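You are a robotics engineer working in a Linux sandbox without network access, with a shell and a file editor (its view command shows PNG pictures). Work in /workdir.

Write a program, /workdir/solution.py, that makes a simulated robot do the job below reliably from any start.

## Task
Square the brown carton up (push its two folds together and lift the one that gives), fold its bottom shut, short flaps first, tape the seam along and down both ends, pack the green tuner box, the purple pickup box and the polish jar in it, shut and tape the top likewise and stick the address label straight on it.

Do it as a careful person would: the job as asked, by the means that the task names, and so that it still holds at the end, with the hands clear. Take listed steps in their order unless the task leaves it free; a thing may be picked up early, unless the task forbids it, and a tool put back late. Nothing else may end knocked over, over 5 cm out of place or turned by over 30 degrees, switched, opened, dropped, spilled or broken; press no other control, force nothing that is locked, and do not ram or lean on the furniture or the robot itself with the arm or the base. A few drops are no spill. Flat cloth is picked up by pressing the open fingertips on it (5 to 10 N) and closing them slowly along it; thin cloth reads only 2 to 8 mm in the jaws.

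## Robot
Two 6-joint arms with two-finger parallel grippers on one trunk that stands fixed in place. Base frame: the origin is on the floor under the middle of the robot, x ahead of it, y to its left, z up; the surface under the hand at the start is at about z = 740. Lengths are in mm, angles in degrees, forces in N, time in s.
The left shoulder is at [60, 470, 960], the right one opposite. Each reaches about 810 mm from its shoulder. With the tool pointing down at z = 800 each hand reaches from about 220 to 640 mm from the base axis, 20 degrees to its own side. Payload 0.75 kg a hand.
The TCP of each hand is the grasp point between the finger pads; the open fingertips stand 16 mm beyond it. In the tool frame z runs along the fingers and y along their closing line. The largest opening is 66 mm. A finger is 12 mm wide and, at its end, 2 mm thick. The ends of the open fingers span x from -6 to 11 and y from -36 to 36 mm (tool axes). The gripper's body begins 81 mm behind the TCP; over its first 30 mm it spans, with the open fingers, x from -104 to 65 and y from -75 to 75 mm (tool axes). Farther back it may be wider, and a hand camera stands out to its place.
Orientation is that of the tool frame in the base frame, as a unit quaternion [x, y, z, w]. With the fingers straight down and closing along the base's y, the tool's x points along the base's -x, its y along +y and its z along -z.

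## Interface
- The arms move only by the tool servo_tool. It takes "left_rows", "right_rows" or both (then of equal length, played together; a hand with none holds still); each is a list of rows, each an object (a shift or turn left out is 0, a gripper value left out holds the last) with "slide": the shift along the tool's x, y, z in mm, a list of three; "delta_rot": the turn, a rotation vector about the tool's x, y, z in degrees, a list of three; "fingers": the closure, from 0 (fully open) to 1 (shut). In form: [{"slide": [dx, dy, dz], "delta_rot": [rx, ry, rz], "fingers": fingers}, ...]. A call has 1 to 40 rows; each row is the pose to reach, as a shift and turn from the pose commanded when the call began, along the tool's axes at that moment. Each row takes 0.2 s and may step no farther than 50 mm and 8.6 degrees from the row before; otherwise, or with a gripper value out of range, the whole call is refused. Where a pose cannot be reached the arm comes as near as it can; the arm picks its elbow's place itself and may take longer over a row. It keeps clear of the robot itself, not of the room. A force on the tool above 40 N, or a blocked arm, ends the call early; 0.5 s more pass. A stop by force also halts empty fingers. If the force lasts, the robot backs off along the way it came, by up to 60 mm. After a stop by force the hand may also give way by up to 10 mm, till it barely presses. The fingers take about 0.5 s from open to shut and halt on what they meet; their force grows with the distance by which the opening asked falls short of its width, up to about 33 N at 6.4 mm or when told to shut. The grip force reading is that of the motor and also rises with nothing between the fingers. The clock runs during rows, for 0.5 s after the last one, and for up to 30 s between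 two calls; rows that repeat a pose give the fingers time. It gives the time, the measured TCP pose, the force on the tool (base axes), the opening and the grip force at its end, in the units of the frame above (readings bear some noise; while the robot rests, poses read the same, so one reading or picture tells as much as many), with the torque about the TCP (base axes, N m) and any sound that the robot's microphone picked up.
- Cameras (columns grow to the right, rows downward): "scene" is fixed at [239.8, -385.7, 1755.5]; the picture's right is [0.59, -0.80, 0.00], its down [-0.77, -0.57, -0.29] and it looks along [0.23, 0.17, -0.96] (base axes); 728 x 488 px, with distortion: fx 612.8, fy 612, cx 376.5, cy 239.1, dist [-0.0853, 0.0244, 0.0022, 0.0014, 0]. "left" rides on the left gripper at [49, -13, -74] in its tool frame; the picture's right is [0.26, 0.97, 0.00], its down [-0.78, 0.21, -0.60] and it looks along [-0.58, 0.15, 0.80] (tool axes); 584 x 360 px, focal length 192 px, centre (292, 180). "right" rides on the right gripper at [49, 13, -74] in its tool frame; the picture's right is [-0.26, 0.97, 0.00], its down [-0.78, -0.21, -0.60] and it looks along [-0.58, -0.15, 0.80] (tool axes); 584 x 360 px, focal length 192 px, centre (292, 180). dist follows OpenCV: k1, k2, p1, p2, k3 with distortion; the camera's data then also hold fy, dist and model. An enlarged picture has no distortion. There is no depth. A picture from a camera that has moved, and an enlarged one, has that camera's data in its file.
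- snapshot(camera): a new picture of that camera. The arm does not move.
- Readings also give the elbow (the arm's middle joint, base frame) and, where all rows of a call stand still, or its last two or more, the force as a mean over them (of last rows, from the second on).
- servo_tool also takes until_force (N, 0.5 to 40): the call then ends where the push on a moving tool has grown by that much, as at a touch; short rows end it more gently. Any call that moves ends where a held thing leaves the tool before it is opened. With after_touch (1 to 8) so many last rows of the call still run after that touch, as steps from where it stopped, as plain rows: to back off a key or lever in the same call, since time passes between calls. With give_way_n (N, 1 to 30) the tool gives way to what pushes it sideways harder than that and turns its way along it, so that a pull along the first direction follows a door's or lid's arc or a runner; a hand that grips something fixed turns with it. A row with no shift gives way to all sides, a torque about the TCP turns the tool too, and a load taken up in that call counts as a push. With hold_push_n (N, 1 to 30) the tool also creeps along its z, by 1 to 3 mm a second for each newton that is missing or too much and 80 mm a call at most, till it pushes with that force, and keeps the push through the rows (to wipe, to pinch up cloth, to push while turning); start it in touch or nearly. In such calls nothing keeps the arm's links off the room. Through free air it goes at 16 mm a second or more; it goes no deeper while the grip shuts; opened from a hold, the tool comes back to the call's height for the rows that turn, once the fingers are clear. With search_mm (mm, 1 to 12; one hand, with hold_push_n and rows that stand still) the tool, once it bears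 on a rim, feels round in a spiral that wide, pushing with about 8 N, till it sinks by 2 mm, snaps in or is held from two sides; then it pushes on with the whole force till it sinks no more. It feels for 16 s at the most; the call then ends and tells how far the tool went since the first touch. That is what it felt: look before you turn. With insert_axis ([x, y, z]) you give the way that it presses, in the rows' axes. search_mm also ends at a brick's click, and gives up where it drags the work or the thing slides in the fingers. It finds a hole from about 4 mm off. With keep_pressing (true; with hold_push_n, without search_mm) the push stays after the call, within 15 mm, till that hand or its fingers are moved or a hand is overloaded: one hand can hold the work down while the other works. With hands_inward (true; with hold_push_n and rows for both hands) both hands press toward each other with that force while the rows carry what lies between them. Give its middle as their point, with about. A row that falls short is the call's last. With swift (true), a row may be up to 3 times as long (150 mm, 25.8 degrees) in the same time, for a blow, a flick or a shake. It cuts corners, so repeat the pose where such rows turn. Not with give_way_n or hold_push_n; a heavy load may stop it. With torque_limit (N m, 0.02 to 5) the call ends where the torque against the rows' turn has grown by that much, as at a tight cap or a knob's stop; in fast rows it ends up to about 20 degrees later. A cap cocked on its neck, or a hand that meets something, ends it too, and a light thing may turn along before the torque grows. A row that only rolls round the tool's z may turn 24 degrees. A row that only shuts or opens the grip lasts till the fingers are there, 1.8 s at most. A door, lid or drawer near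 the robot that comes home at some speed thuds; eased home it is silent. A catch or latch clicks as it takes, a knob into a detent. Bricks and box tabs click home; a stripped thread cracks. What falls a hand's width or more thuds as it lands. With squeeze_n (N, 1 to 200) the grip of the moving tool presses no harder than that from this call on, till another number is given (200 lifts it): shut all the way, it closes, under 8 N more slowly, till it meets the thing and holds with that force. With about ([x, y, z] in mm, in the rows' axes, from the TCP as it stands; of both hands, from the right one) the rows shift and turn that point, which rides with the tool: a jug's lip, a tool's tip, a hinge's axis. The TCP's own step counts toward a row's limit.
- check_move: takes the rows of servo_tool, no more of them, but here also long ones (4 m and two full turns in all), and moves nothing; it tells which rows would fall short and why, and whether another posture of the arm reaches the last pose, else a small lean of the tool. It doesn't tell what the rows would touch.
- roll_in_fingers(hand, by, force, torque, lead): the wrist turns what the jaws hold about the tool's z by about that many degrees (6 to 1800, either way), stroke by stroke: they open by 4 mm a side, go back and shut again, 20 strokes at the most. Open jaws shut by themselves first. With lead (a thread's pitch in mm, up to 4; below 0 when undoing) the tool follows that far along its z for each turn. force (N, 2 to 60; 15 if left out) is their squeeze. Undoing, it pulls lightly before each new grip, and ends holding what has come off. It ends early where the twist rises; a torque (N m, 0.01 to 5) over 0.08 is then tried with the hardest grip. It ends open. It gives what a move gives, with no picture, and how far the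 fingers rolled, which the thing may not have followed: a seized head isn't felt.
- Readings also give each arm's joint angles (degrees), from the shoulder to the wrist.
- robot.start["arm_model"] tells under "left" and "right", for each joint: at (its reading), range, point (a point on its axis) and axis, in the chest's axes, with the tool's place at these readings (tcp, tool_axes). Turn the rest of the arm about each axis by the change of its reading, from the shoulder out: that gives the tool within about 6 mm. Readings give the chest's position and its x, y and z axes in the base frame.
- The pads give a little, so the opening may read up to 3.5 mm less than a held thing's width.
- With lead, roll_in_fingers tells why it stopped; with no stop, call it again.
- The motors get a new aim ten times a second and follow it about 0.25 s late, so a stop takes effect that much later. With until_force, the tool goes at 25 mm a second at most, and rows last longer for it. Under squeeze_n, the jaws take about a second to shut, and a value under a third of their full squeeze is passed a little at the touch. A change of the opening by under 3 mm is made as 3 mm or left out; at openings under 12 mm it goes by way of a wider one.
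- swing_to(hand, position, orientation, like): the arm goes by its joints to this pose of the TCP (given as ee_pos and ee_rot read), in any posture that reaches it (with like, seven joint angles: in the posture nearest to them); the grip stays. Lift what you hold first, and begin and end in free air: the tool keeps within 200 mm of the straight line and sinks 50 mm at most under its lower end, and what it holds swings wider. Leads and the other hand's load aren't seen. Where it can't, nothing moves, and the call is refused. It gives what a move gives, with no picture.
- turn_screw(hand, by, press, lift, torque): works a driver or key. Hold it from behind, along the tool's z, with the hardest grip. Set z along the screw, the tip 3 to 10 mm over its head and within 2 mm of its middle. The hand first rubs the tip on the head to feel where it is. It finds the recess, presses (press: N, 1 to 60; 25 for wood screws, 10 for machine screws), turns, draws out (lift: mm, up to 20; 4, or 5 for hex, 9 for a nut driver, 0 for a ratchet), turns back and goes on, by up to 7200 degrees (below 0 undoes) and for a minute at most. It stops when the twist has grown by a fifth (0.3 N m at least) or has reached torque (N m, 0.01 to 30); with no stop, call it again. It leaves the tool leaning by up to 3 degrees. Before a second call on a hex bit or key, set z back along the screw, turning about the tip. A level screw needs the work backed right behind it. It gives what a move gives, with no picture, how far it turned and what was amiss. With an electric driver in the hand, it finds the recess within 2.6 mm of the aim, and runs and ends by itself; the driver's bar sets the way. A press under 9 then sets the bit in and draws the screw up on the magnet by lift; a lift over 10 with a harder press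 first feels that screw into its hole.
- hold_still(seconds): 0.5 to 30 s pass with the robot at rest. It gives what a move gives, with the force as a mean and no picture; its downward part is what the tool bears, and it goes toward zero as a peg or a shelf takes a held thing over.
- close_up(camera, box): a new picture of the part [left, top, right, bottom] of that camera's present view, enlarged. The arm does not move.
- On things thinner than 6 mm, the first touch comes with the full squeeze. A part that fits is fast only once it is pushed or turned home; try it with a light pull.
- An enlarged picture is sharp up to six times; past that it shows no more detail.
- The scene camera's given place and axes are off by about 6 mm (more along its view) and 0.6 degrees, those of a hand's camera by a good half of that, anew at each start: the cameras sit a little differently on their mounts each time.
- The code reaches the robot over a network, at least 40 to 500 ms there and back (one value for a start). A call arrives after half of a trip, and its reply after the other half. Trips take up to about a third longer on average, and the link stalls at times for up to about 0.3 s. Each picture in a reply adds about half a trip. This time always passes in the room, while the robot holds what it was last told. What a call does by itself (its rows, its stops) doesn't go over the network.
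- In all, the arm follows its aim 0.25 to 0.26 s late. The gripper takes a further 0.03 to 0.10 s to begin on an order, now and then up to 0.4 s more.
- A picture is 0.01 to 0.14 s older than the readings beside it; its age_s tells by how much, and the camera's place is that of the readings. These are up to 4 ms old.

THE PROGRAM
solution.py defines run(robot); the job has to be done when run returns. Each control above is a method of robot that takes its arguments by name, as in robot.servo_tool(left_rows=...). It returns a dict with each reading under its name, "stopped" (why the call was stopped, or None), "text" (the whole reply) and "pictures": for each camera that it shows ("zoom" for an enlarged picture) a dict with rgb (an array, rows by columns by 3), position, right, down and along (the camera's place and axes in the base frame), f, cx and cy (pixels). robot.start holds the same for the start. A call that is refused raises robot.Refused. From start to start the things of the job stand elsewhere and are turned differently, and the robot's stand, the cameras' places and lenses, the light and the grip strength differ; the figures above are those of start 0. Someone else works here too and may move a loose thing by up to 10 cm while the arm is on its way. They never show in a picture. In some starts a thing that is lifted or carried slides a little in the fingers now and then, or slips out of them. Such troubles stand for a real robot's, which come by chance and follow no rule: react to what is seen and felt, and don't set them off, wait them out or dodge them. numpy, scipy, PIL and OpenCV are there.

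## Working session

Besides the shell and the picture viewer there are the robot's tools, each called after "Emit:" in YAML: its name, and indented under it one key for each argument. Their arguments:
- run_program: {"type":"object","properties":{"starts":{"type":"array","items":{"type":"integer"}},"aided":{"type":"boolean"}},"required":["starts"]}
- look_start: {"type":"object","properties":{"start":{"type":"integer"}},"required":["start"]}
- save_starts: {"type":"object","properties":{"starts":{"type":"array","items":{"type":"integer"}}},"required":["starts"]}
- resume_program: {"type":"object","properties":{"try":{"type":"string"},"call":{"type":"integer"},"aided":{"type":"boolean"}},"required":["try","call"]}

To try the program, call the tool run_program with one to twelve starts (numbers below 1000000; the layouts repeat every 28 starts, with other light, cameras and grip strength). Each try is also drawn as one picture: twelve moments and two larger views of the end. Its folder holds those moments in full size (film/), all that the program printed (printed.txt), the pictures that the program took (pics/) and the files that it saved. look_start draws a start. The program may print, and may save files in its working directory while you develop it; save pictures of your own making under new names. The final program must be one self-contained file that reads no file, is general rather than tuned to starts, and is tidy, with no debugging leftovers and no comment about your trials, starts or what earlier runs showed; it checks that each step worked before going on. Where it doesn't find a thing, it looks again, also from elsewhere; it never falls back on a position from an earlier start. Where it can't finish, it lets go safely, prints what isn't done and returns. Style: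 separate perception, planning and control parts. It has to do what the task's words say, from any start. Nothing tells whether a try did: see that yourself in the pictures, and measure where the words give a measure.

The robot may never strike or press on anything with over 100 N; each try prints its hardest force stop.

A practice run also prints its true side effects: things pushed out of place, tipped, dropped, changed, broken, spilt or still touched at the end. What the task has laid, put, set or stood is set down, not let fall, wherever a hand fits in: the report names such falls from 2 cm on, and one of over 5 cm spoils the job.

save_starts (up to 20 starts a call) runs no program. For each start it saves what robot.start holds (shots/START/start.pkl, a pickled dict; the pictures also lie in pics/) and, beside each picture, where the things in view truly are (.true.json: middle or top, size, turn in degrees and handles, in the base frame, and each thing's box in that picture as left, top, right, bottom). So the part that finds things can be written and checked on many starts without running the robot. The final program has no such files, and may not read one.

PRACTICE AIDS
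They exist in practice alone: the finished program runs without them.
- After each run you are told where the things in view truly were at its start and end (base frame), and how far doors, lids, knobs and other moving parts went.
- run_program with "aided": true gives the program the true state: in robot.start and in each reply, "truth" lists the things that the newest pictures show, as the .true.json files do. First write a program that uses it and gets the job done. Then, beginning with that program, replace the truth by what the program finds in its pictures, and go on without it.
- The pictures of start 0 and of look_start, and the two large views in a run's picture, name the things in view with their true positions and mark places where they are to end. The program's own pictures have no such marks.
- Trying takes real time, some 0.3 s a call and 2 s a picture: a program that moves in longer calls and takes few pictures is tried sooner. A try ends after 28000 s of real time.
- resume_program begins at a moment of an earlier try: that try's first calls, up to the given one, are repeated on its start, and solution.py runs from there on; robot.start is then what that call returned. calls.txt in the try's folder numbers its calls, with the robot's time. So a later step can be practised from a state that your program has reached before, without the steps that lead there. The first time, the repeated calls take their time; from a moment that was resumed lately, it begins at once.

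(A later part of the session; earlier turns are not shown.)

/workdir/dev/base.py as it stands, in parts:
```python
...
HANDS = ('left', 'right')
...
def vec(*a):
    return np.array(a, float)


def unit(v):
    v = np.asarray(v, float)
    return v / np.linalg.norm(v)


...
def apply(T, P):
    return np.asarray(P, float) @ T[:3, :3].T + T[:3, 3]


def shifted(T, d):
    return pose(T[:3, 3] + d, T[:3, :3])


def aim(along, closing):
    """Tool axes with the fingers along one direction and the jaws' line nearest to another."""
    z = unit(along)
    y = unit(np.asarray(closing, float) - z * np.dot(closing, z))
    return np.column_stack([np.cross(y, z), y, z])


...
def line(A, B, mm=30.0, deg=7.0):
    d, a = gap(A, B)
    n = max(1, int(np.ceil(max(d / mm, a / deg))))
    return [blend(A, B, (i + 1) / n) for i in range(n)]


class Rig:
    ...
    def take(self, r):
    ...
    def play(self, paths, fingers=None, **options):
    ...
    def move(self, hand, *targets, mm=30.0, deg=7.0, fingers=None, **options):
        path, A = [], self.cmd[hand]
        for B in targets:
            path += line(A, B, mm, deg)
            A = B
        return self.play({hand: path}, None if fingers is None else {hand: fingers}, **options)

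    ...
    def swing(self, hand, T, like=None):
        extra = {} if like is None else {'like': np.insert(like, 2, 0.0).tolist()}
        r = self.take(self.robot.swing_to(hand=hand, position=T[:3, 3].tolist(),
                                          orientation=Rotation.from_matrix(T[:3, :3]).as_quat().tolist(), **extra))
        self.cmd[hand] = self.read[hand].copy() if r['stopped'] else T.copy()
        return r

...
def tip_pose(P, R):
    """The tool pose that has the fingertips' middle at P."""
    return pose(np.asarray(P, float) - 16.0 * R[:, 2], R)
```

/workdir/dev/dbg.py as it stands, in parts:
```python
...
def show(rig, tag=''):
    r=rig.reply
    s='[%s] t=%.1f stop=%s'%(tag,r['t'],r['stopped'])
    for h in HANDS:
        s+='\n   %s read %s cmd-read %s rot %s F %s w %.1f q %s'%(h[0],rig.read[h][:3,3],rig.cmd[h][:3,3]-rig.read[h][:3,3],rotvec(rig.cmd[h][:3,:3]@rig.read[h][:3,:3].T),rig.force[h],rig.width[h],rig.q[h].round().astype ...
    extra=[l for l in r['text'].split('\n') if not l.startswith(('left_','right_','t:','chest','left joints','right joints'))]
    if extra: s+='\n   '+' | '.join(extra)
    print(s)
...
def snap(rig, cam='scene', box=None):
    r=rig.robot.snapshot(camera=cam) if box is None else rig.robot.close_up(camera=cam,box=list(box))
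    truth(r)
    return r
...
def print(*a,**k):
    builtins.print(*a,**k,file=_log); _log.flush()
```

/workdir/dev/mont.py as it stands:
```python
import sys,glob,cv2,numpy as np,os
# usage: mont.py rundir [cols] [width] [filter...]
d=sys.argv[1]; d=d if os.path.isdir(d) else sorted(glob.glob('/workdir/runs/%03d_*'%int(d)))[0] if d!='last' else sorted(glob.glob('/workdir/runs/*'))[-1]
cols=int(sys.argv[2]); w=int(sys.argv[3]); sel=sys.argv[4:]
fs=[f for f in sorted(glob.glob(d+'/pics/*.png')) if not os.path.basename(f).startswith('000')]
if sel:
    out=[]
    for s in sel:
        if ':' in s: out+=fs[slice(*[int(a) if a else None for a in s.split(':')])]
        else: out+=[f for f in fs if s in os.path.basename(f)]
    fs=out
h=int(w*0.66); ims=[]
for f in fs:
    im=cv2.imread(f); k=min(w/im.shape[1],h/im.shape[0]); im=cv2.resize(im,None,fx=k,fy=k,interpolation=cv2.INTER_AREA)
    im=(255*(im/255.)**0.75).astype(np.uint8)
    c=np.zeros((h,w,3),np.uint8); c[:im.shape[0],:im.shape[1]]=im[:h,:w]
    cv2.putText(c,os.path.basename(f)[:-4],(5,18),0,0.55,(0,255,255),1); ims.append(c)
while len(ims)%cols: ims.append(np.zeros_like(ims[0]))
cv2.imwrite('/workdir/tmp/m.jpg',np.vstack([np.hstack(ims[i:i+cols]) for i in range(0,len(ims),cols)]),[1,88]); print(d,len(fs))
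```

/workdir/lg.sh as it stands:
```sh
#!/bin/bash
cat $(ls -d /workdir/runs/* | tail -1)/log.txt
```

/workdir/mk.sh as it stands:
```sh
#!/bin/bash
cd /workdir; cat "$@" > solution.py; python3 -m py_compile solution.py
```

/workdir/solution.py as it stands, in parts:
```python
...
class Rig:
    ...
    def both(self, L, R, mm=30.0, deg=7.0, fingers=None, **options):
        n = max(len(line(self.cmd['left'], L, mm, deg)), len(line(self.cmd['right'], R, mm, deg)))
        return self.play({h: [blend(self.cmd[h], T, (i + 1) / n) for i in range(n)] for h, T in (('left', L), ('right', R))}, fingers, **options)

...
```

Emit:
resume_program:
  try: "006_start4"
  call: 12
  aided: true

```text
start 4: the program ran to its end; ended at 39 s after 11 calls; force stops 1, the hardest at 40 N; side effects: none; picture: runs/007_start4/film.png
truly, at the start (base frame, mm): brown carton middle [445.0, -115.0, 742.0], turned -90.0 degrees; green tuner box middle [444.0, 108.0, 757.0], turned 102.0 degrees; brown carton inside top [400.0, -115.0, 828.0], turned -90.0 degrees; purple pickup box middle [332.0, 126.0, 759.0], turned 155.0 degrees; polish jar middle [353.0, 249.0, 761.0], turned -56.0 degrees; address label middle [516.0, 125.0, 815.0], turned -90.0 degrees; label feeder middle [576.0, 125.0, 777.0], turned -90.0 degrees; brown carton left bottom flap middle [355.0, -80.0, 749.0], turned to 0.0 degrees (shut 90.0, open 0.0); brown carton front bottom flap middle [351.0, -115.0, 742.0], turned to 0.0 degrees (shut 90.0, open 0.0); brown carton back bottom flap middle [351.0, -285.0, 752.0], turned to 0.0 degrees (shut 90.0, open 0.0); brown carton left wall middle [445.0, -80.0, 749.0], turned to 2.0 degrees (shut 90.0, open 0.0); brown carton back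 wall middle [445.0, -285.0, 752.0], turned to 178.0 degrees (shut 90.0, open 0.0); brown carton right bottom flap middle [355.0, -320.0, 745.0], turned to -0.0 degrees (shut 90.0, open 0.0); brown carton right wall middle [445.0, -320.0, 745.0], turned to 2.0 degrees (shut 90.0, open 0.0); brown carton left top flap middle [535.0, -80.0, 749.0], turned to 0.0 degrees (shut 90.0, open 0.0); brown carton front top flap middle [539.0, -115.0, 742.0], turned to 0.0 degrees (shut 90.0, open 0.0)
truly, at the end (base frame, mm): brown carton middle [459.0, -117.0, 742.0], turned -87.0 degrees; green tuner box middle [444.0, 108.0, 757.0], turned 102.0 degrees; brown carton inside top [414.0, -119.0, 828.0], turned -87.0 degrees; purple pickup box middle [332.0, 126.0, 759.0], turned 155.0 degrees; polish jar middle [353.0, 249.0, 761.0], turned -56.0 degrees; address label middle [516.0, 125.0, 815.0], turned -90.0 degrees; brown carton left wall middle [457.0, -81.0, 754.0], turned to 5.4 degrees (shut 90.0, open 0.0); brown carton left bottom flap middle [367.0, -86.0, 754.0], turned to 0.0 degrees (shut 90.0, open 0.0); brown carton left top flap middle [546.0, -76.0, 754.0], turned to -0.0 degrees (shut 90.0, open 0.0); brown carton back wall middle [469.0, -286.0, 762.0], turned to 174.6 degrees (shut 90.0, open 0.0); brown carton right wall middle [471.0, -321.0, 750.0], turned to 5.4 degrees (shut 90.0, open 0.0); brown carton front bottom flap middle [365.0, -122.0, 742.0], turned to 0.1 degrees (shut 90.0, open 0.0); brown carton right bottom flap middle [381.0, -326.0, 750.0], turned to 0.1 degrees (shut 90.0, open 0.0); brown carton front top flap middle [552.0, -111.0, 742.0], turned to 0.1 degrees (shut 90.0, open 0.0); brown carton back bottom flap middle [375.0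, -291.0, 762.0], turned to 0.1 degrees (shut 90.0, open 0.0); label feeder middle [576.0, 125.0, 777.0], turned -90.0 degrees
truly, parts that move: brown carton left bottom flap turns from 90 (shut) to 0 (open) degrees: 0 at the start, 0 to 0 on the way, 0 at the end; brown carton front bottom flap turns from 90 (shut) to 0 (open) degrees: 0 at the start, 0 to 0.2 on the way, 0.1 at the end; brown carton back bottom flap turns from 90 (shut) to 0 (open) degrees: 0 at the start, 0 to 0.1 on the way, 0.1 at the end; brown carton left wall turns from 90 (shut) to 0 (open) degrees: 2 at the start, 2 to 43 on the way, 5.4 at the end; brown carton back wall turns from 90 (shut) to 0 (open) degrees: 178 at the start, 137 to 178 on the way, 174.6 at the end; brown carton right bottom flap turns from 90 (shut) to 0 (open) degrees: -0 at the start, -1.5 to 0.1 on the way, 0.1 at the end; brown carton right wall turns from 90 (shut) to 0 (open) degrees: 2 at the start, 2 to 43 on the way, 5.4 at the end; brown carton left top flap turns from 90 (shut) to 0 (open) degrees: 0 at the start, 0 to 0 on the way, -0 at the end
```

```bash
cd /workdir; ./lg.sh; python3 dev/mont.py last 3 520 -5:
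```

```text
[resume] t=16.9 stop=None
   l read [454.4  20.9 763.6] cmd-read [0. 0. 0.] rot [0. 0. 0.] F [-1.9  1.5  1. ] w 66.0 q [ 41  51  73  38  39 104]
   r read [ 451.  -368.3  880.8] cmd-read [0. 0. 0.] rot [0. 0. 0.] F [-4.2 -0.7  3.2] w 66.0 q [   1   17  109   35   58 -107]
   2.25 times; it has an f, cx and cy of its own
[away] t=18.5 stop=None
   l read [454.4  21.  763.7] cmd-read [ 0.  -0.1 -0.1] rot [0. 0. 0.] F [-1.4  0.2 -0.2] w 66.0 q [ 41  51  73  38  39 104]
   r read [ 449.4 -404.5  880.9] cmd-read [ 1.6 -3.8 -0.1] rot [-0.2 -0.1 -0.1] F [-7.2  1.6  0.9] w 66.0 q [  -5   17  109   34   60 -111]
   stops so far: 1, the hardest at 40 N
   truth: C [459.0, -117.0, 742.0] yaw -87.0 tilt 0; left wall=5; left B=0; left T=0; right wall=5; front B=0; right B=0; front T=0; back wall=174; red tape gun [464.0, -541.0, 769.0] yaw 10.0 tilt 0
   truth: C [459.0, -117.0, 742.0] yaw -87.0 tilt 0; left wall=5; left B=0; left T=0; right wall=5; front B=0; right B=0; front T=0; back wall=174; red tape gun [464.0, -541.0, 769.0] yaw 10.0 tilt 0
[arc] t=30.1 stop=None
   l read [454.4  21.  763.8] cmd-read [ 0.  -0.1 -0.2] rot [-0.  -0.1  0.1] F [-0.3  0.5 -0.1] w 66.0 q [ 41  51  73  38  39 104]
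   r read [ 458.6 -272.6  889.4] cmd-read [ 6.4  0.7 18.1] rot [ 0.6 -2.5 -0.1] F [-0.9 -1.2 -6.1] w 66.0 q [ 14  21 101  35  59 -94]
   stops so far: 1, the hardest at 40 N
   truth: C [459.0, -117.0, 742.0] yaw -87.0 tilt 0; left wall=5; back wall=174; left B=0; left T=0; right wall=5; back B=0; front B=0; back T=0; front T=0; right B=0
[away] t=32.7 stop=None
   l read [454.4  21.  763.8] cmd-read [ 0.  -0.1 -0.2] rot [-0.  -0.1  0.1] F [-0.1 -0.4  0.6] w 66.0 q [ 41  51  73  38  39 104]
   r read [ 464.7 -348.7  893.6] cmd-read [ 0.3 -3.2 13.9] rot [ 0.1 -1.4  0.1] F [13.3  1.  -3.6] w 66.0 q [   3   19  103   34   63 -104]
   stops so far: 1, the hardest at 40 N
   truth: C [459.0, -117.0, 742.0] yaw -87.0 tilt 0; left wall=5; left B=0; left T=0; back wall=174; right wall=5; front B=0; right B=0; front T=0; back B=0
   truth: C [459.0, -117.0, 742.0] yaw -87.0 tilt 0; left wall=5; left B=0; left T=0; back wall=174; right wall=5; front B=0; right B=0; front T=0; back B=0
/workdir/runs/007_start4 5
```

View /workdir/tmp/m.jpg

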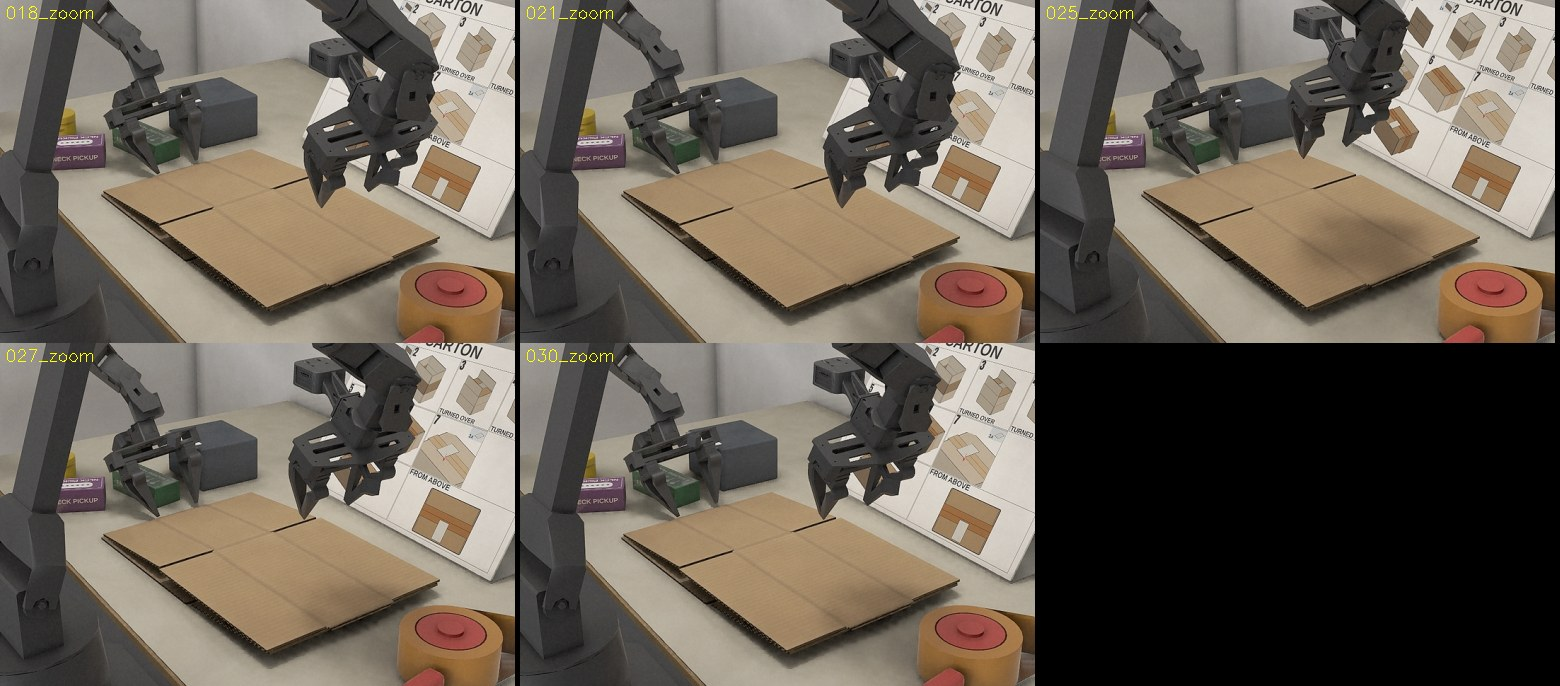

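```bash
cd /workdir; cat > dev/e2.py <<'EOF'
def tilt(d,a): return unit(-Z*np.cos(np.radians(a))+unit(d)*np.sin(np.radians(a)))
def run(robot):
    rig=Rig(robot); show(rig,'resume')
    RR=aim(tilt(Y,30),-X)
    BOX=(200,120,560,360)
    def at(th,pre=0,R=RR):
        t=np.radians(th); P=vec(465,-237-(170-pre)*np.cos(t),745+(170-pre)*np.sin(t))
        return tip_pose(P,R)
    rig.play({'right':[shifted(at(th,10),(0,0,0)) for th in np.arange(45,75.1,2.5)]}); show(rig,'arc')
    snap(rig,'scene',BOX)
    L=rig.cmd['left']; P=apply(L,(0,0,16))
    rig.move('left',tip_pose(P+(0,0,3),aim(tilt(-Y,42),-X)),deg=3)
    rig.play({'right':[at(th,10) for th in np.arange(77.5,95.1,2.5)]}); show(rig,'arc')
    snap(rig,'scene',BOX)
    T=rig.cmd['right']
    for k in (20,40,70):
        rig.move('right',shifted(T,(0,-k,-k*0.15)),mm=5); show(rig,'back')
        snap(rig,'scene',BOX)
EOF
./mk.sh dev/base.py dev/dbg.py dev/e2.py
```

```text
(no output)
```

Emit:
resume_program:
  try: "006_start4"
  call: 12
  aided: true

```text
start 4: the program ran to its end; ended at 31 s after 11 calls; force stops 0; side effects: parts carton back is still touched; parts carton right bottom is still touched; pc tuners is still touched; picture: runs/008_start4/film.png
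truly, at the start (base frame, mm): brown carton middle [445.0, -115.0, 742.0], turned -90.0 degrees; green tuner box middle [444.0, 108.0, 757.0], turned 102.0 degrees; brown carton inside top [400.0, -115.0, 828.0], turned -90.0 degrees; purple pickup box middle [332.0, 126.0, 759.0], turned 155.0 degrees; polish jar middle [353.0, 249.0, 761.0], turned -56.0 degrees; address label middle [516.0, 125.0, 815.0], turned -90.0 degrees; label feeder middle [576.0, 125.0, 777.0], turned -90.0 degrees; brown carton left bottom flap middle [355.0, -80.0, 749.0], turned to 0.0 degrees (shut 90.0, open 0.0); brown carton front bottom flap middle [351.0, -115.0, 742.0], turned to 0.0 degrees (shut 90.0, open 0.0); brown carton back bottom flap middle [351.0, -285.0, 752.0], turned to 0.0 degrees (shut 90.0, open 0.0); brown carton left wall middle [445.0, -80.0, 749.0], turned to 2.0 degrees (shut 90.0, open 0.0); brown carton back wall middle [445.0, -285.0, 752.0], turned to 178.0 degrees (shut 90.0, open 0.0); brown carton right bottom flap middle [355.0, -320.0, 745.0], turned to -0.0 degrees (shut 90.0, open 0.0); brown carton right wall middle [445.0, -320.0, 745.0], turned to 2.0 degrees (shut 90.0, open 0.0); brown carton left top flap middle [535.0, -80.0, 749.0], turned to 0.0 degrees (shut 90.0, open 0.0); brown carton front top flap middle [539.0, -115.0, 742.0], turned to 0.0 degrees (shut 90.0, open 0.0)
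truly, at the end (base frame, mm): brown carton middle [482.0, -117.0, 742.0], turned -86.0 degrees; green tuner box middle [444.0, 106.0, 757.0], turned 102.0 degrees; brown carton inside top [437.0, -120.0, 828.0], turned -86.0 degrees; purple pickup box middle [332.0, 126.0, 759.0], turned 155.0 degrees; polish jar middle [353.0, 249.0, 761.0], turned -56.0 degrees; brown carton left wall middle [475.0, -22.0, 825.0], turned to 71.7 degrees (shut 90.0, open 0.0); brown carton left bottom flap middle [386.0, -28.0, 825.0], turned to 0.0 degrees (shut 90.0, open 0.0); brown carton right wall middle [492.0, -265.0, 824.0], turned to 71.7 degrees (shut 90.0, open 0.0); brown carton right bottom flap middle [402.0, -272.0, 823.0], turned to -0.7 degrees (shut 90.0, open 0.0); brown carton back wall middle [485.0, -170.0, 907.0], turned to 108.3 degrees (shut 90.0, open 0.0); brown carton left top flap middle [565.0, -16.0, 825.0], turned to 0.0 degrees (shut 90.0, open 0.0); brown carton back bottom flap middle [391.0, -176.0, 907.0], turned to 0.1 degrees (shut 90.0, open 0.0); brown carton right top flap middle [581.0, -259.0, 824.0], turned to -0.0 degrees (shut 90.0, open 0.0); brown carton front bottom flap middle [388.0, -123.0, 742.0], turned to 0.2 degrees (shut 90.0, open 0.0); label feeder middle [576.0, 125.0, 777.0], turned -90.0 degrees; brown carton back top flap middle [579.0, -164.0, 907.0], turned to 0.0 degrees (shut 90.0, open 0.0)
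truly, parts that move: brown carton left bottom flap turns from 90 (shut) to 0 (open) degrees: 0 at the start, 0 to 0 on the way, 0 at the end; brown carton front bottom flap turns from 90 (shut) to 0 (open) degrees: 0 at the start, 0 to 0.2 on the way, 0.2 at the end; brown carton back bottom flap turns from 90 (shut) to 0 (open) degrees: 0 at the start, 0 to 0.1 on the way, 0.1 at the end; brown carton left wall turns from 90 (shut) to 0 (open) degrees: 2 at the start, 2 to 96.7 on the way, 71.7 at the end; brown carton back wall turns from 90 (shut) to 0 (open) degrees: 178 at the start, 83.4 to 178 on the way, 108.3 at the end; brown carton right bottom flap turns from 90 (shut) to 0 (open) degrees: -0 at the start, -1.5 to -0 on the way, -0.7 at the end; brown carton right wall turns from 90 (shut) to 0 (open) degrees: 2 at the start, 2 to 96.6 on the way, 71.7 at the end; brown carton left top flap turns from 90 (shut) to 0 (open) degrees: 0 at the start, 0 to 0 on the way, 0 at the end
```

```bash
cd /workdir; ./lg.sh | grep -v "stops so"; python3 dev/mont.py last 3 520 -5:
```

```text
[resume] t=16.9 stop=None
   l read [454.4  20.9 763.6] cmd-read [0. 0. 0.] rot [0. 0. 0.] F [-1.9  1.5  1. ] w 66.0 q [ 41  51  73  38  39 104]
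   r read [ 451.  -368.3  880.8] cmd-read [0. 0. 0.] rot [0. 0. 0.] F [-4.2 -0.7  3.2] w 66.0 q [   1   17  109   35   58 -107]
   2.25 times; it has an f, cx and cy of its own
[arc] t=20.3 stop=None
   l read [462.8  30.2 763.8] cmd-read [-8.4 -9.3 -0.2] rot [-0.3 -0.4 -1.5] F [1.1 9.  3.4] w 66.0 q [ 40  51  73  38  40 105]
   r read [ 465.  -295.   918.2] cmd-read [ 0.   8.6 -4.8] rot [0.4 0.1 0.6] F [-13.3 -13.7  17.5] w 66.0 q [ 11  17 100  34  61 -95]
   truth: C [470.0, -110.0, 742.0] yaw -85.0 tilt 0; left wall=72; right wall=72; left B=0; left T=0; right B=0; back wall=108; back B=0; right T=0; front B=0; front T=0
[arc] t=24.4 stop=None
   l read [461.1  24.3 773.9] cmd-read [-6.5 -1.3 -8.9] rot [0.  1.3 0.5] F [ 6.3 -0.9  8.2] w 65.8 q [38 50 78 58 38 84]
   r read [ 464.7 -230.9  927.5] cmd-read [ 0.3 -0.2 -9.3] rot [-0.7 -0.1  1.1] F [-9.6 -6.4 10.5] w 66.0 q [ 19  19  96  34  59 -87]
   truth: C [483.0, -119.0, 742.0] yaw -87.0 tilt 0; left wall=96; left B=0; right wall=96; right B=0; left T=0; back wall=83; back B=0; right T=0; front B=0; back T=0; front T=0
[back] t=26.4 stop=None
   l read [461.   24.1 774. ] cmd-read [-6.4 -1.1 -9. ] rot [0.1 1.4 0.4] F [ 5.3 -0.2  7.3] w 66.0 q [38 50 78 58 38 84]
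   r read [ 466.  -239.8  927.8] cmd-read [ -1.  -11.3 -12.6] rot [-1.5  0.2  1.1] F [ 3.9  4.3 19.2] w 66.0 q [ 17  18  97  35  59 -89]
   truth: C [483.0, -119.0, 742.0] yaw -87.0 tilt 0; left wall=93; left B=0; right wall=93; right B=0; left T=0; back wall=86; back B=0; right T=0; front B=0; back T=0; front T=0
[back] t=28.5 stop=None
   l read [460.9  24.1 774. ] cmd-read [-6.3 -1.1 -9. ] rot [0.1 1.4 0.4] F [ 4.6 -0.8  5.2] w 66.0 q [38 50 78 58 38 84]
   r read [ 467.4 -263.5  927.2] cmd-read [ -2.4  -7.6 -15. ] rot [-1.5  0.5  1.4] F [ 2.6 -0.4 22.5] w 66.0 q [ 14  17  98  36  60 -92]
   truth: C [483.0, -119.0, 742.0] yaw -87.0 tilt 0; left wall=85; left B=0; right wall=85; right B=0; left T=0; back wall=94; back B=0; right T=0; front B=0; back T=0; front T=0
[back] t=30.9 stop=None
   l read [460.8  24.1 774.1] cmd-read [-6.2 -1.1 -9.1] rot [0.1 1.4 0.4] F [4.4 0.1 7.8] w 66.0 q [38 50 78 58 38 84]
   r read [ 470.3 -300.5  919.1] cmd-read [ -5.3  -0.6 -11.4] rot [-0.5  1.2  1.1] F [ 4.2 -2.8 14.2] w 65.8 q [ 10  17 100  35  60 -97]
   truth: C [482.0, -117.0, 742.0] yaw -86.0 tilt 0; left wall=71; left B=0; right wall=71; right B=0; back wall=108; left T=0; back B=0; right T=0; front B=0; back T=0
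/workdir/runs/008_start4 5
```

View /workdir/tmp/m.jpg

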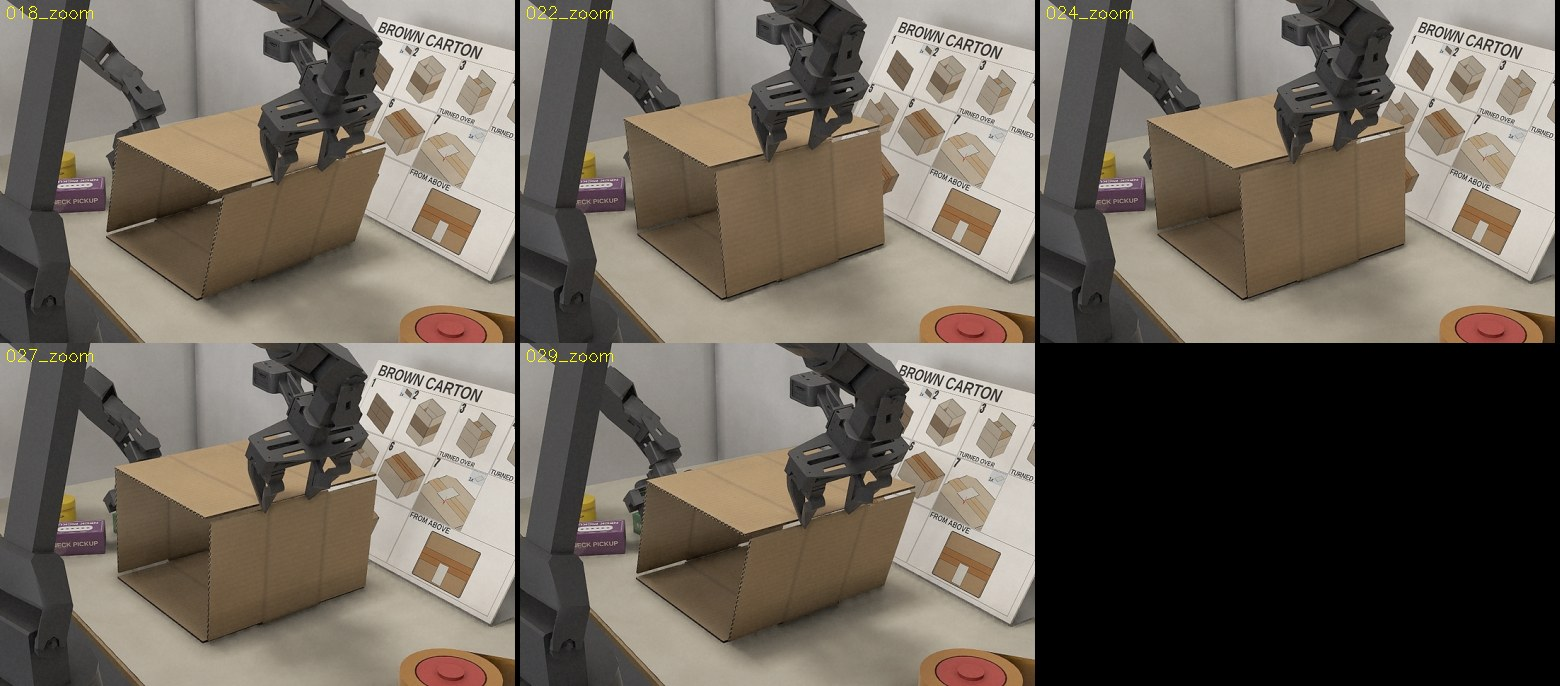

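```bash
cd /workdir; tail -11 runs/008_start4/calls.txt | tr '\n' ';'; cat >> dev/dbg.py <<'EOF'
def tilt(d,a): return unit(-Z*np.cos(np.radians(a))+unit(d)*np.sin(np.radians(a)))
def resync(rig):
    for h in HANDS:
        pass
EOF
cat > dev/e2.py <<'EOF'
def run(robot):
    rig=Rig(robot); show(rig,'resume')
    RR=aim(tilt(Y,30),-X)
    BOX=(200,120,560,360)
    L=rig.cmd['left']
    rig.move('left',shifted(L,(0,20,30)),shifted(L,(-40,200,200)))
    T=rig.cmd['right']
    P0=apply(T,(0,0,16))
    for th in (110,122):
        t=np.radians(th); dy=-170*np.cos(t)-18; dz=170*np.sin(t)-169
        T2=shifted(T,(0,dy,dz))
        rig.move('right',T2,mm=5); show(rig,'over')
        snap(rig,'scene',BOX)
    rig.move('right',shifted(T,(0,-18,0)),mm=5)
    rig.move('right',shifted(T,(0,-18,50)),mm=5); show(rig,'up')
    snap(rig,'scene',BOX)
    rig.take(robot.hold_still(seconds=20)); snap(rig,'scene',BOX)
EOF
./mk.sh dev/base.py dev/dbg.py dev/e2.py
```

```text
13 20.3 s servo_tool;14 20.5 s close_up;15 22.1 s servo_tool;16 24.4 s servo_tool;17 24.6 s close_up;18 26.4 s servo_tool;19 26.6 s close_up;20 28.5 s servo_tool;21 28.7 s close_up;22 30.9 s servo_tool;23 31.2 s close_up;
```

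Emit:
resume_program:
  try: "008_start4"
  call: 17
  aided: true

```text
start 4: the program ran to its end; ended at 62 s after 10 calls; force stops 0; side effects: none; picture: runs/009_start4/film.png
truly, at the start (base frame, mm): brown carton middle [445.0, -115.0, 742.0], turned -90.0 degrees; green tuner box middle [444.0, 108.0, 757.0], turned 102.0 degrees; brown carton inside top [400.0, -115.0, 828.0], turned -90.0 degrees; purple pickup box middle [332.0, 126.0, 759.0], turned 155.0 degrees; polish jar middle [353.0, 249.0, 761.0], turned -56.0 degrees; address label middle [516.0, 125.0, 815.0], turned -90.0 degrees; label feeder middle [576.0, 125.0, 777.0], turned -90.0 degrees; brown carton left bottom flap middle [355.0, -80.0, 749.0], turned to 0.0 degrees (shut 90.0, open 0.0); brown carton front bottom flap middle [351.0, -115.0, 742.0], turned to 0.0 degrees (shut 90.0, open 0.0); brown carton back bottom flap middle [351.0, -285.0, 752.0], turned to 0.0 degrees (shut 90.0, open 0.0); brown carton left wall middle [445.0, -80.0, 749.0], turned to 2.0 degrees (shut 90.0, open 0.0); brown carton back wall middle [445.0, -285.0, 752.0], turned to 178.0 degrees (shut 90.0, open 0.0); brown carton right bottom flap middle [355.0, -320.0, 745.0], turned to -0.0 degrees (shut 90.0, open 0.0); brown carton right wall middle [445.0, -320.0, 745.0], turned to 2.0 degrees (shut 90.0, open 0.0); brown carton left top flap middle [535.0, -80.0, 749.0], turned to 0.0 degrees (shut 90.0, open 0.0); brown carton front top flap middle [539.0, -115.0, 742.0], turned to 0.0 degrees (shut 90.0, open 0.0)
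truly, at the end (base frame, mm): brown carton middle [475.0, -69.0, 742.0], turned -87.0 degrees; green tuner box middle [443.0, 113.0, 757.0], turned 101.0 degrees; purple pickup box middle [332.0, 126.0, 759.0], turned 155.0 degrees; polish jar middle [353.0, 249.0, 761.0], turned -56.0 degrees; address label middle [516.0, 131.0, 815.0], turned -93.0 degrees; brown carton back wall middle [480.0, -180.0, 874.0], turned to 130.8 degrees (shut 90.0, open 0.0); brown carton back bottom flap middle [387.0, -185.0, 874.0], turned to 0.1 degrees (shut 90.0, open 0.0); brown carton right wall middle [484.0, -246.0, 807.0], turned to 49.2 degrees (shut 90.0, open 0.0); brown carton back top flap middle [574.0, -175.0, 874.0], turned to 0.0 degrees (shut 90.0, open 0.0); brown carton right bottom flap middle [394.0, -250.0, 807.0], turned to 0.1 degrees (shut 90.0, open 0.0); brown carton right top flap middle [574.0, -241.0, 807.0], turned to -0.0 degrees (shut 90.0, open 0.0); label feeder middle [575.0, 126.0, 777.0], turned -91.0 degrees; brown carton left bottom flap middle [382.0, -8.0, 809.0], turned to 0.0 degrees (shut 90.0, open 0.0); brown carton left wall middle [472.0, -3.0, 809.0], turned to 49.2 degrees (shut 90.0, open 0.0); brown carton front bottom flap middle [381.0, -74.0, 742.0], turned to 0.3 degrees (shut 90.0, open 0.0); brown carton front top flap middle [569.0, -65.0, 742.0], turned to 0.1 degrees (shut 90.0, open 0.0)
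truly, parts that move: brown carton left bottom flap turns from 90 (shut) to 0 (open) degrees: 0 at the start, 0 to 0 on the way, 0 at the end; brown carton front bottom flap turns from 90 (shut) to 0 (open) degrees: 0 at the start, 0 to 0.3 on the way, 0.3 at the end; brown carton back bottom flap turns from 90 (shut) to 0 (open) degrees: 0 at the start, 0 to 0.1 on the way, 0.1 at the end; brown carton left wall turns from 90 (shut) to 0 (open) degrees: 2 at the start, 2 to 113.8 on the way, 49.2 at the end; brown carton back wall turns from 90 (shut) to 0 (open) degrees: 178 at the start, 66.2 to 178 on the way, 130.8 at the end; brown carton right bottom flap turns from 90 (shut) to 0 (open) degrees: -0 at the start, -1.5 to 0.1 on the way, 0.1 at the end; brown carton right wall turns from 90 (shut) to 0 (open) degrees: 2 at the start, 2 to 113.8 on the way, 49.2 at the end; brown carton left top flap turns from 90 (shut) to 0 (open) degrees: 0 at the start, 0 to 1.8 on the way, 1.3 at the end
```

```bash
cd /workdir; ./lg.sh | grep -v -E "stops so|  l read"; python3 dev/mont.py last 4 390 -4:
```

```text
[resume] t=24.6 stop=None
   r read [ 464.5 -230.3  927.3] cmd-read [0. 0. 0.] rot [0. 0. 0.] F [-11.6  -4.8  11.1] w 66.0 q [ 19  19  96  34  59 -86]
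   2.00 times; it has an f, cx and cy of its own
[over] t=30.2 stop=None
   r read [ 461.9 -191.   907.8] cmd-read [ 2.6  0.8 10.2] rot [ 0.9 -0.4 -1.1] F [-7.2 -3.8  2.2] w 66.0 q [ 24  23  93  34  56 -83]
   truth: C [481.0, -99.0, 742.0] yaw -88.0 tilt 0; right wall=106; right B=0; right T=0; back wall=74; back B=0; back T=0; front B=0; front T=0; left B=0; left wall=106; left T=0
[over] t=32.8 stop=None
   r read [ 463.3 -164.6  890.1] cmd-read [ 1.2  6.4 12.4] rot [ 1.3 -0.6 -0.7] F [-11.4  -9.4   1.4] w 66.0 q [ 27  27  91  33  54 -80]
   truth: C [472.0, -85.0, 744.0] yaw -91.0 tilt 1; right wall=113; right B=0; right T=0; back wall=66; back B=0; back T=0; front B=0; front T=0; left B=0; left wall=113; left T=1
[up] t=40.5 stop=None
   r read [ 462.9 -248.9  948. ] cmd-read [ 1.6  0.6 29.3] rot [ 1.7 -2.6 -1.2] F [-0.8 -0.6 -7.9] w 66.0 q [ 17  18  93  31  66 -85]
   truth: C [475.0, -69.0, 742.0] yaw -87.0 tilt 0; back wall=130; back B=0; right wall=49; back T=0; right B=0; right T=0; left B=0; left wall=49; front B=0; front T=0
   truth: C [475.0, -69.0, 742.0] yaw -87.0 tilt 0; back wall=130; back B=0; right wall=49; back T=0; right B=0; right T=0; left B=0; left wall=49; front B=0; front T=0
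/workdir/runs/009_start4 4
```

View /workdir/tmp/m.jpg

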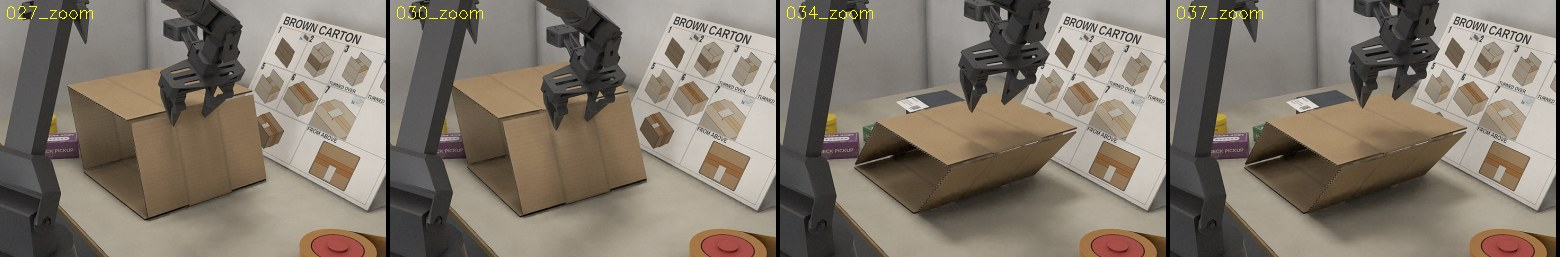

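```bash
cd /workdir; cat > dev/gungeo.py <<'EOF'
exec(open('dev/base.py').read())
import json
im=cv2.imread('runs/003_start0/pics/006_zoom.png'); c=json.load(open('runs/003_start0/pics/006_zoom.json'))
im5=cv2.imread('runs/003_start0/pics/005_zoom.png'); c5=json.load(open('runs/003_start0/pics/005_zoom.json'))
def back(c,u,v,z):
    d=np.array(c['along'])+np.array(c['right'])*(u-c['cx'])/c['f']+np.array(c['down'])*(v-c['cy'])/c['f']
    return np.array(c['position'])+d*(z-c['position'][2])/d[2]
def proj(c,P):
    d=P-np.array(c['position']); z=d@np.array(c['along'])
    return np.stack([c['cx']+c['f']*(d@np.array(c['right']))/z,c['cy']+c['f']*(d@np.array(c['down']))/z],-1)
hub=back(c5,335,147,798); a=back(c5,320,257,787); b=back(c5,231,452,787)
print(hub,a,b, np.linalg.norm(a-b))
u=unit(a-b); v=np.cross(Z,u)
s=4
U,V=np.meshgrid(np.arange(-200,150,1/s),np.arange(80,-90,-1/s))
P=np.array([hub[0],hub[1],793])+U[...,None]*u+V[...,None]*v
m=proj(c5,P).astype(np.float32)
o=cv2.remap(im5,m[...,0],m[...,1],cv2.INTER_CUBIC); o=(255*(o/255.)**0.6).astype(np.uint8)
for x in range(-200,150,20):
    cv2.line(o,((x+200)*s,0),((x+200)*s,o.shape[0]),(200,200,0),1); cv2.putText(o,str(x),((x+200)*s+2,12),0,0.4,(0,255,255))
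for y in range(-80,81,20):
    cv2.line(o,(0,(80-y)*s),(o.shape[1],(80-y)*s),(200,200,0),1); cv2.putText(o,str(y),(2,(80-y)*s-2),0,0.4,(0,255,255))
cv2.imwrite('tmp/m.jpg',o)
EOF
python3 dev/gungeo.py
```

```text
[ 566.6591241  -608.29246866  798.        ] [ 506.84387028 -637.06125222  787.        ] [ 378.41739939 -651.54285522  787.        ] 129.24037778804214
```

View /workdir/tmp/m.jpg

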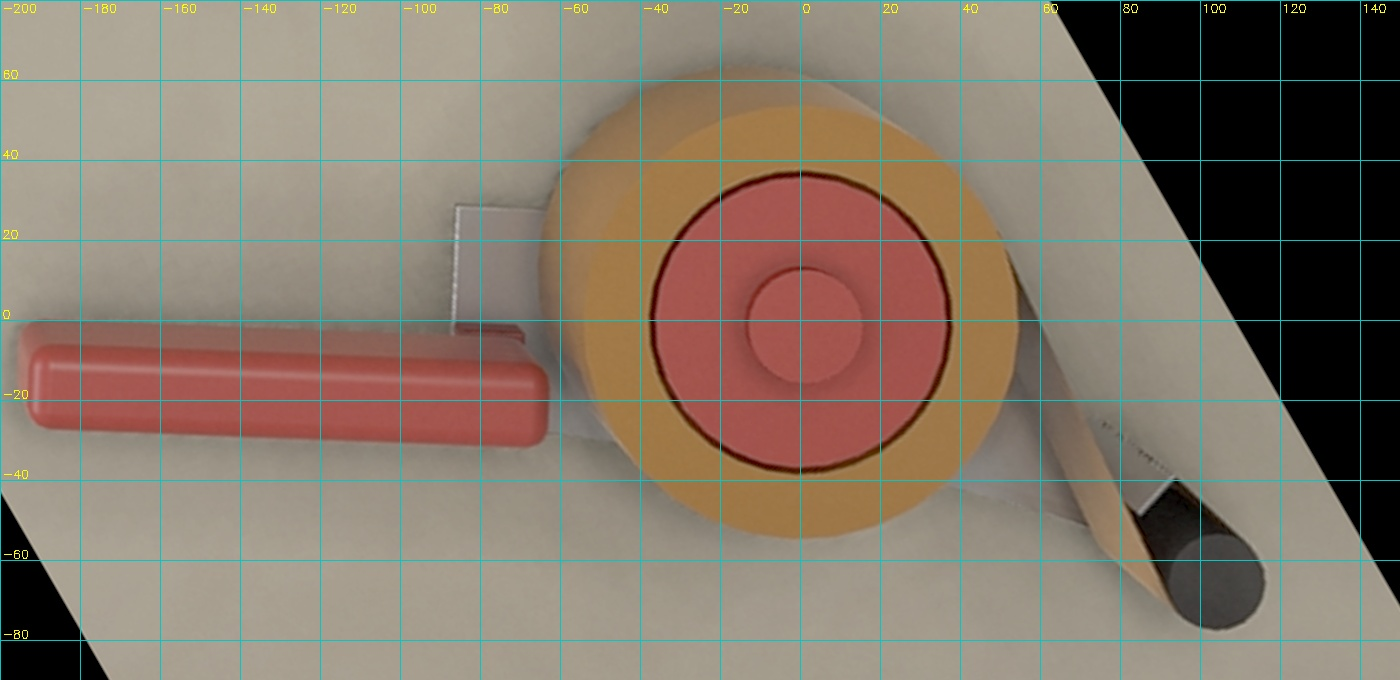

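```bash
cd /workdir; cat >> dev/dbg.py <<'EOF'
import base64
RESUME=None
_states=open('states.pkl','wb')
def _dump(rig):
    pickle.dump((rig.reply['t'],{k:v for k,v in rig.__dict__.items() if k not in('robot','reply','_sc','read','q','force','width')}),_states); _states.flush()
def _wrap(name):
    f=getattr(Rig,name)
    def g(self,*a,**k):
        r=f(self,*a,**k); _dump(self); return r
    setattr(Rig,name,g)
_wrap('play'); _wrap('swing')
def start(robot):
    rig=Rig(robot)
    if RESUME:
        rig.__dict__.update(pickle.loads(base64.b64decode(RESUME))); _dump(rig)
    return rig
EOF
cat > mk.py <<'EOF'
#!/usr/bin/env python3
"""mk.py file... [@try:call]  -> solution.py"""
import sys,glob,pickle,base64,py_compile
src=''; res=None
for a in sys.argv[1:]:
    if a.startswith('@'): res=a[1:].split(':')
    else: src+=open('/workdir/dev/'+a+'.py').read()+'\n'
if res:
    d=glob.glob('/workdir/runs/%03d_*'%int(res[0]))[0]
    t=[float(l.split()[1]) for l in open(d+'/calls.txt') if l.split()[0]==res[1]][0]
    best=None
    with open(d+'/states.pkl','rb') as f:
        try:
            while True:
                s=pickle.load(f)
                if s[0]<=t+0.06: best=s
        except EOFError: pass
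    print('resume',d,'t',t,'state t',best[0])
    src+='\nRESUME=%r\n'%base64.b64encode(pickle.dumps(best[1]))
open('/workdir/solution.py','w').write(src)
compile(src,'solution.py','exec')
EOF
chmod +x mk.py
cat > dev/e2.py <<'EOF'
def run(robot):
    rig=start(robot); show(rig,'resume')
    BOX=(200,120,560,360)
    L=rig.cmd['left']; R=rig.cmd['right']
    rig.both(shifted(L,(-30,-150,-6)),shifted(R,(-30,-150,-8)),mm=8); show(rig,'slid')
    snap(rig,'scene',BOX)
    L=rig.cmd['left']
    rig.move('left',shifted(L,(0,20,30)),shifted(L,(0,100,130)),shifted(L,(-40,350,250)))
    T=shifted(rig.cmd['right'],(0,0,-3))
    def at(th):
        t=np.radians(th); return shifted(T,(0,-170*np.cos(t)-18,170*np.sin(t)-169))
    a=96
    for b in (115,135,155,172):
        rig.play({'right':[at(th) for th in np.linspace(a,b,8)]}); show(rig,'over'); a=b
        snap(rig,'scene',BOX)
    rig.play({'right':[shifted(at(th),(0,0,8)) for th in np.linspace(172,100,20)]}); show(rig,'back')
    snap(rig,'scene',BOX)
    rig.move('right',shifted(T,(0,0,60)),mm=5); show(rig,'up')
    snap(rig,'scene',BOX)
EOF
./mk.py base dbg e2
```

```text
(no output)
```

Emit:
resume_program:
  try: "008_start4"
  call: 17
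  aided: true

```text
start 4: the program crashed; ended at 42 s after 10 calls; force stops 1, the hardest at 40 N; side effects: parts carton right bottom is still touched; picture: runs/010_start4/film.png
truly, at the start (base frame, mm): brown carton middle [445.0, -115.0, 742.0], turned -90.0 degrees; green tuner box middle [444.0, 108.0, 757.0], turned 102.0 degrees; brown carton inside top [400.0, -115.0, 828.0], turned -90.0 degrees; purple pickup box middle [332.0, 126.0, 759.0], turned 155.0 degrees; polish jar middle [353.0, 249.0, 761.0], turned -56.0 degrees; address label middle [516.0, 125.0, 815.0], turned -90.0 degrees; label feeder middle [576.0, 125.0, 777.0], turned -90.0 degrees; brown carton left bottom flap middle [355.0, -80.0, 749.0], turned to 0.0 degrees (shut 90.0, open 0.0); brown carton front bottom flap middle [351.0, -115.0, 742.0], turned to 0.0 degrees (shut 90.0, open 0.0); brown carton back bottom flap middle [351.0, -285.0, 752.0], turned to 0.0 degrees (shut 90.0, open 0.0); brown carton left wall middle [445.0, -80.0, 749.0], turned to 2.0 degrees (shut 90.0, open 0.0); brown carton back wall middle [445.0, -285.0, 752.0], turned to 178.0 degrees (shut 90.0, open 0.0); brown carton right bottom flap middle [355.0, -320.0, 745.0], turned to -0.0 degrees (shut 90.0, open 0.0); brown carton right wall middle [445.0, -320.0, 745.0], turned to 2.0 degrees (shut 90.0, open 0.0); brown carton left top flap middle [535.0, -80.0, 749.0], turned to 0.0 degrees (shut 90.0, open 0.0); brown carton front top flap middle [539.0, -115.0, 742.0], turned to 0.0 degrees (shut 90.0, open 0.0)
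truly, at the end (base frame, mm): brown carton middle [474.0, -240.0, 742.0], turned -89.0 degrees; green tuner box middle [412.0, -25.0, 757.0], turned 104.0 degrees; brown carton inside top [430.0, -241.0, 828.0], turned -89.0 degrees; purple pickup box middle [332.0, 126.0, 759.0], turned 155.0 degrees; polish jar middle [353.0, 249.0, 761.0], turned -56.0 degrees; address label middle [516.0, 125.0, 815.0], turned -90.0 degrees; brown carton right wall middle [475.0, -301.0, 805.0], turned to 134.9 degrees (shut 90.0, open 0.0); brown carton right bottom flap middle [385.0, -302.0, 804.0], turned to 2.0 degrees (shut 90.0, open 0.0); brown carton right top flap middle [565.0, -299.0, 805.0], turned to -0.0 degrees (shut 90.0, open 0.0); brown carton front bottom flap middle [380.0, -242.0, 742.0], turned to 0.0 degrees (shut 90.0, open 0.0); brown carton back wall middle [472.0, -120.0, 866.0], turned to 45.1 degrees (shut 90.0, open 0.0); brown carton back bottom flap middle [378.0, -122.0, 866.0], turned to 0.1 degrees (shut 90.0, open 0.0); brown carton front top flap middle [568.0, -238.0, 742.0], turned to 0.1 degrees (shut 90.0, open 0.0); brown carton back top flap middle [566.0, -118.0, 866.0], turned to 0.0 degrees (shut 90.0, open 0.0); brown carton left wall middle [470.0, -59.0, 803.0], turned to 134.9 degrees (shut 90.0, open 0.0); brown carton left bottom flap middle [381.0, -61.0, 803.0], turned to 1.3 degrees (shut 90.0, open 0.0)
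truly, parts that move: brown carton left bottom flap turns from 90 (shut) to 0 (open) degrees: 0 at the start, 0 to 2.3 on the way, 1.3 at the end; brown carton front bottom flap turns from 90 (shut) to 0 (open) degrees: 0 at the start, 0 to 1.6 on the way, 0 at the end; brown carton back bottom flap turns from 90 (shut) to 0 (open) degrees: 0 at the start, 0 to 0.1 on the way, 0.1 at the end; brown carton left wall turns from 90 (shut) to 0 (open) degrees: 2 at the start, 2 to 135 on the way, 134.9 at the end; brown carton back wall turns from 90 (shut) to 0 (open) degrees: 178 at the start, 45 to 178 on the way, 45.1 at the end; brown carton right bottom flap turns from 90 (shut) to 0 (open) degrees: -0 at the start, -0.6 to 2.1 on the way, 2 at the end; brown carton right wall turns from 90 (shut) to 0 (open) degrees: 2 at the start, 2 to 135 on the way, 134.9 at the end; brown carton left top flap turns from 90 (shut) to 0 (open) degrees: 0 at the start, 0 to 0 on the way, 0 at the end
Traceback (most recent call last):
  File "solution.py", line 279, in run
    rig.play({'right':[at(th) for th in np.linspace(a,b,8)]}); show(rig,'over'); a=b
    ~~~~~~~~^^^^^^^^^^^^^^^^^^^^^^^^^^^^^^^^^^^^^^^^^^^^^^^^^
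  File "solution.py", line 257, in g
    r=f(self,*a,**k); _dump(self); return r
  File "solution.py", line 170, in play
    r = self.take(self.robot.servo_tool(**rows, **options))
                  ~~~~~~~~~~~~~~~~~~~~~^^^^^^^^^^^^^^^^^^^
Refused: row 1 steps farther than a row can; nothing moved
```

```bash
cd /workdir; ./lg.sh | grep -v -E "stops so|  l read"; python3 dev/mont.py last 4 390 -7:
```

```text
[resume] t=24.6 stop=None
   r read [ 464.5 -230.3  927.3] cmd-read [0. 0. 0.] rot [0. 0. 0.] F [-11.6  -4.8  11.1] w 66.0 q [ 19  19  96  34  59 -86]
   2.00 times; it has an f, cx and cy of its own
[slid] t=29.6 stop=None
   r read [ 446.7 -373.4  927.2] cmd-read [-12.2  -6.9  -7.9] rot [-0.9  1.6  0.6] F [10.6  0.8 21.3] w 65.8 q [  -1   11  108   36   64 -107]
   truth: C [470.0, -264.0, 743.0] yaw -88.0 tilt 1; left wall=97; left B=2; right wall=97; right B=0; left T=0; back wall=82; back B=0; right T=0; front B=1; back T=0; front T=0
[over] t=36.3 stop=None
   r read [ 440.1 -329.9  897.1] cmd-read [-5.6  3.4  4.3] rot [ 0.8  0.7 -1.3] F [ 2.7 -1.1  6.1] w 66.0 q [   6   14  110   36   58 -104]
   truth: C [466.0, -272.0, 742.0] yaw -89.0 tilt 0; right wall=119; right B=0; back wall=61; right T=0; back B=0; front B=1; back T=0; front T=0; left wall=119; left B=1
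[over] t=39.0 stop=None
   r read [ 440.7 -283.8  870.3] cmd-read [-6.2  5.7 -2.8] rot [ 0.3  0.9 -0.7] F [-3.3 -8.  18. ] w 66.0 q [  13   18  110   39   51 -102]
   truth: C [468.0, -261.0, 742.0] yaw -89.0 tilt 0; right wall=135; right B=2; right T=0; back wall=45; front B=0; back B=0; front T=0; back T=0; left wall=135; left B=1
[over] t=41.1 stop=stopped in row 6 (right hand): the force on the tool passed its limit at 40 N (the readings are from after the stop); the commanded pose is now the measured one
   r read [ 446.1 -264.9  870.7] cmd-read [0. 0. 0.] rot [0. 0. 0.] F [-1.2  0.8 -1. ] w 66.0 q [  15   19  110   42   48 -102]
   truth: C [474.0, -240.0, 742.0] yaw -89.0 tilt 0; right wall=134; right B=2; right T=0; front B=0; back wall=45; back B=0; front T=0; back T=0; left wall=134; left B=1
/workdir/runs/010_start4 5
```

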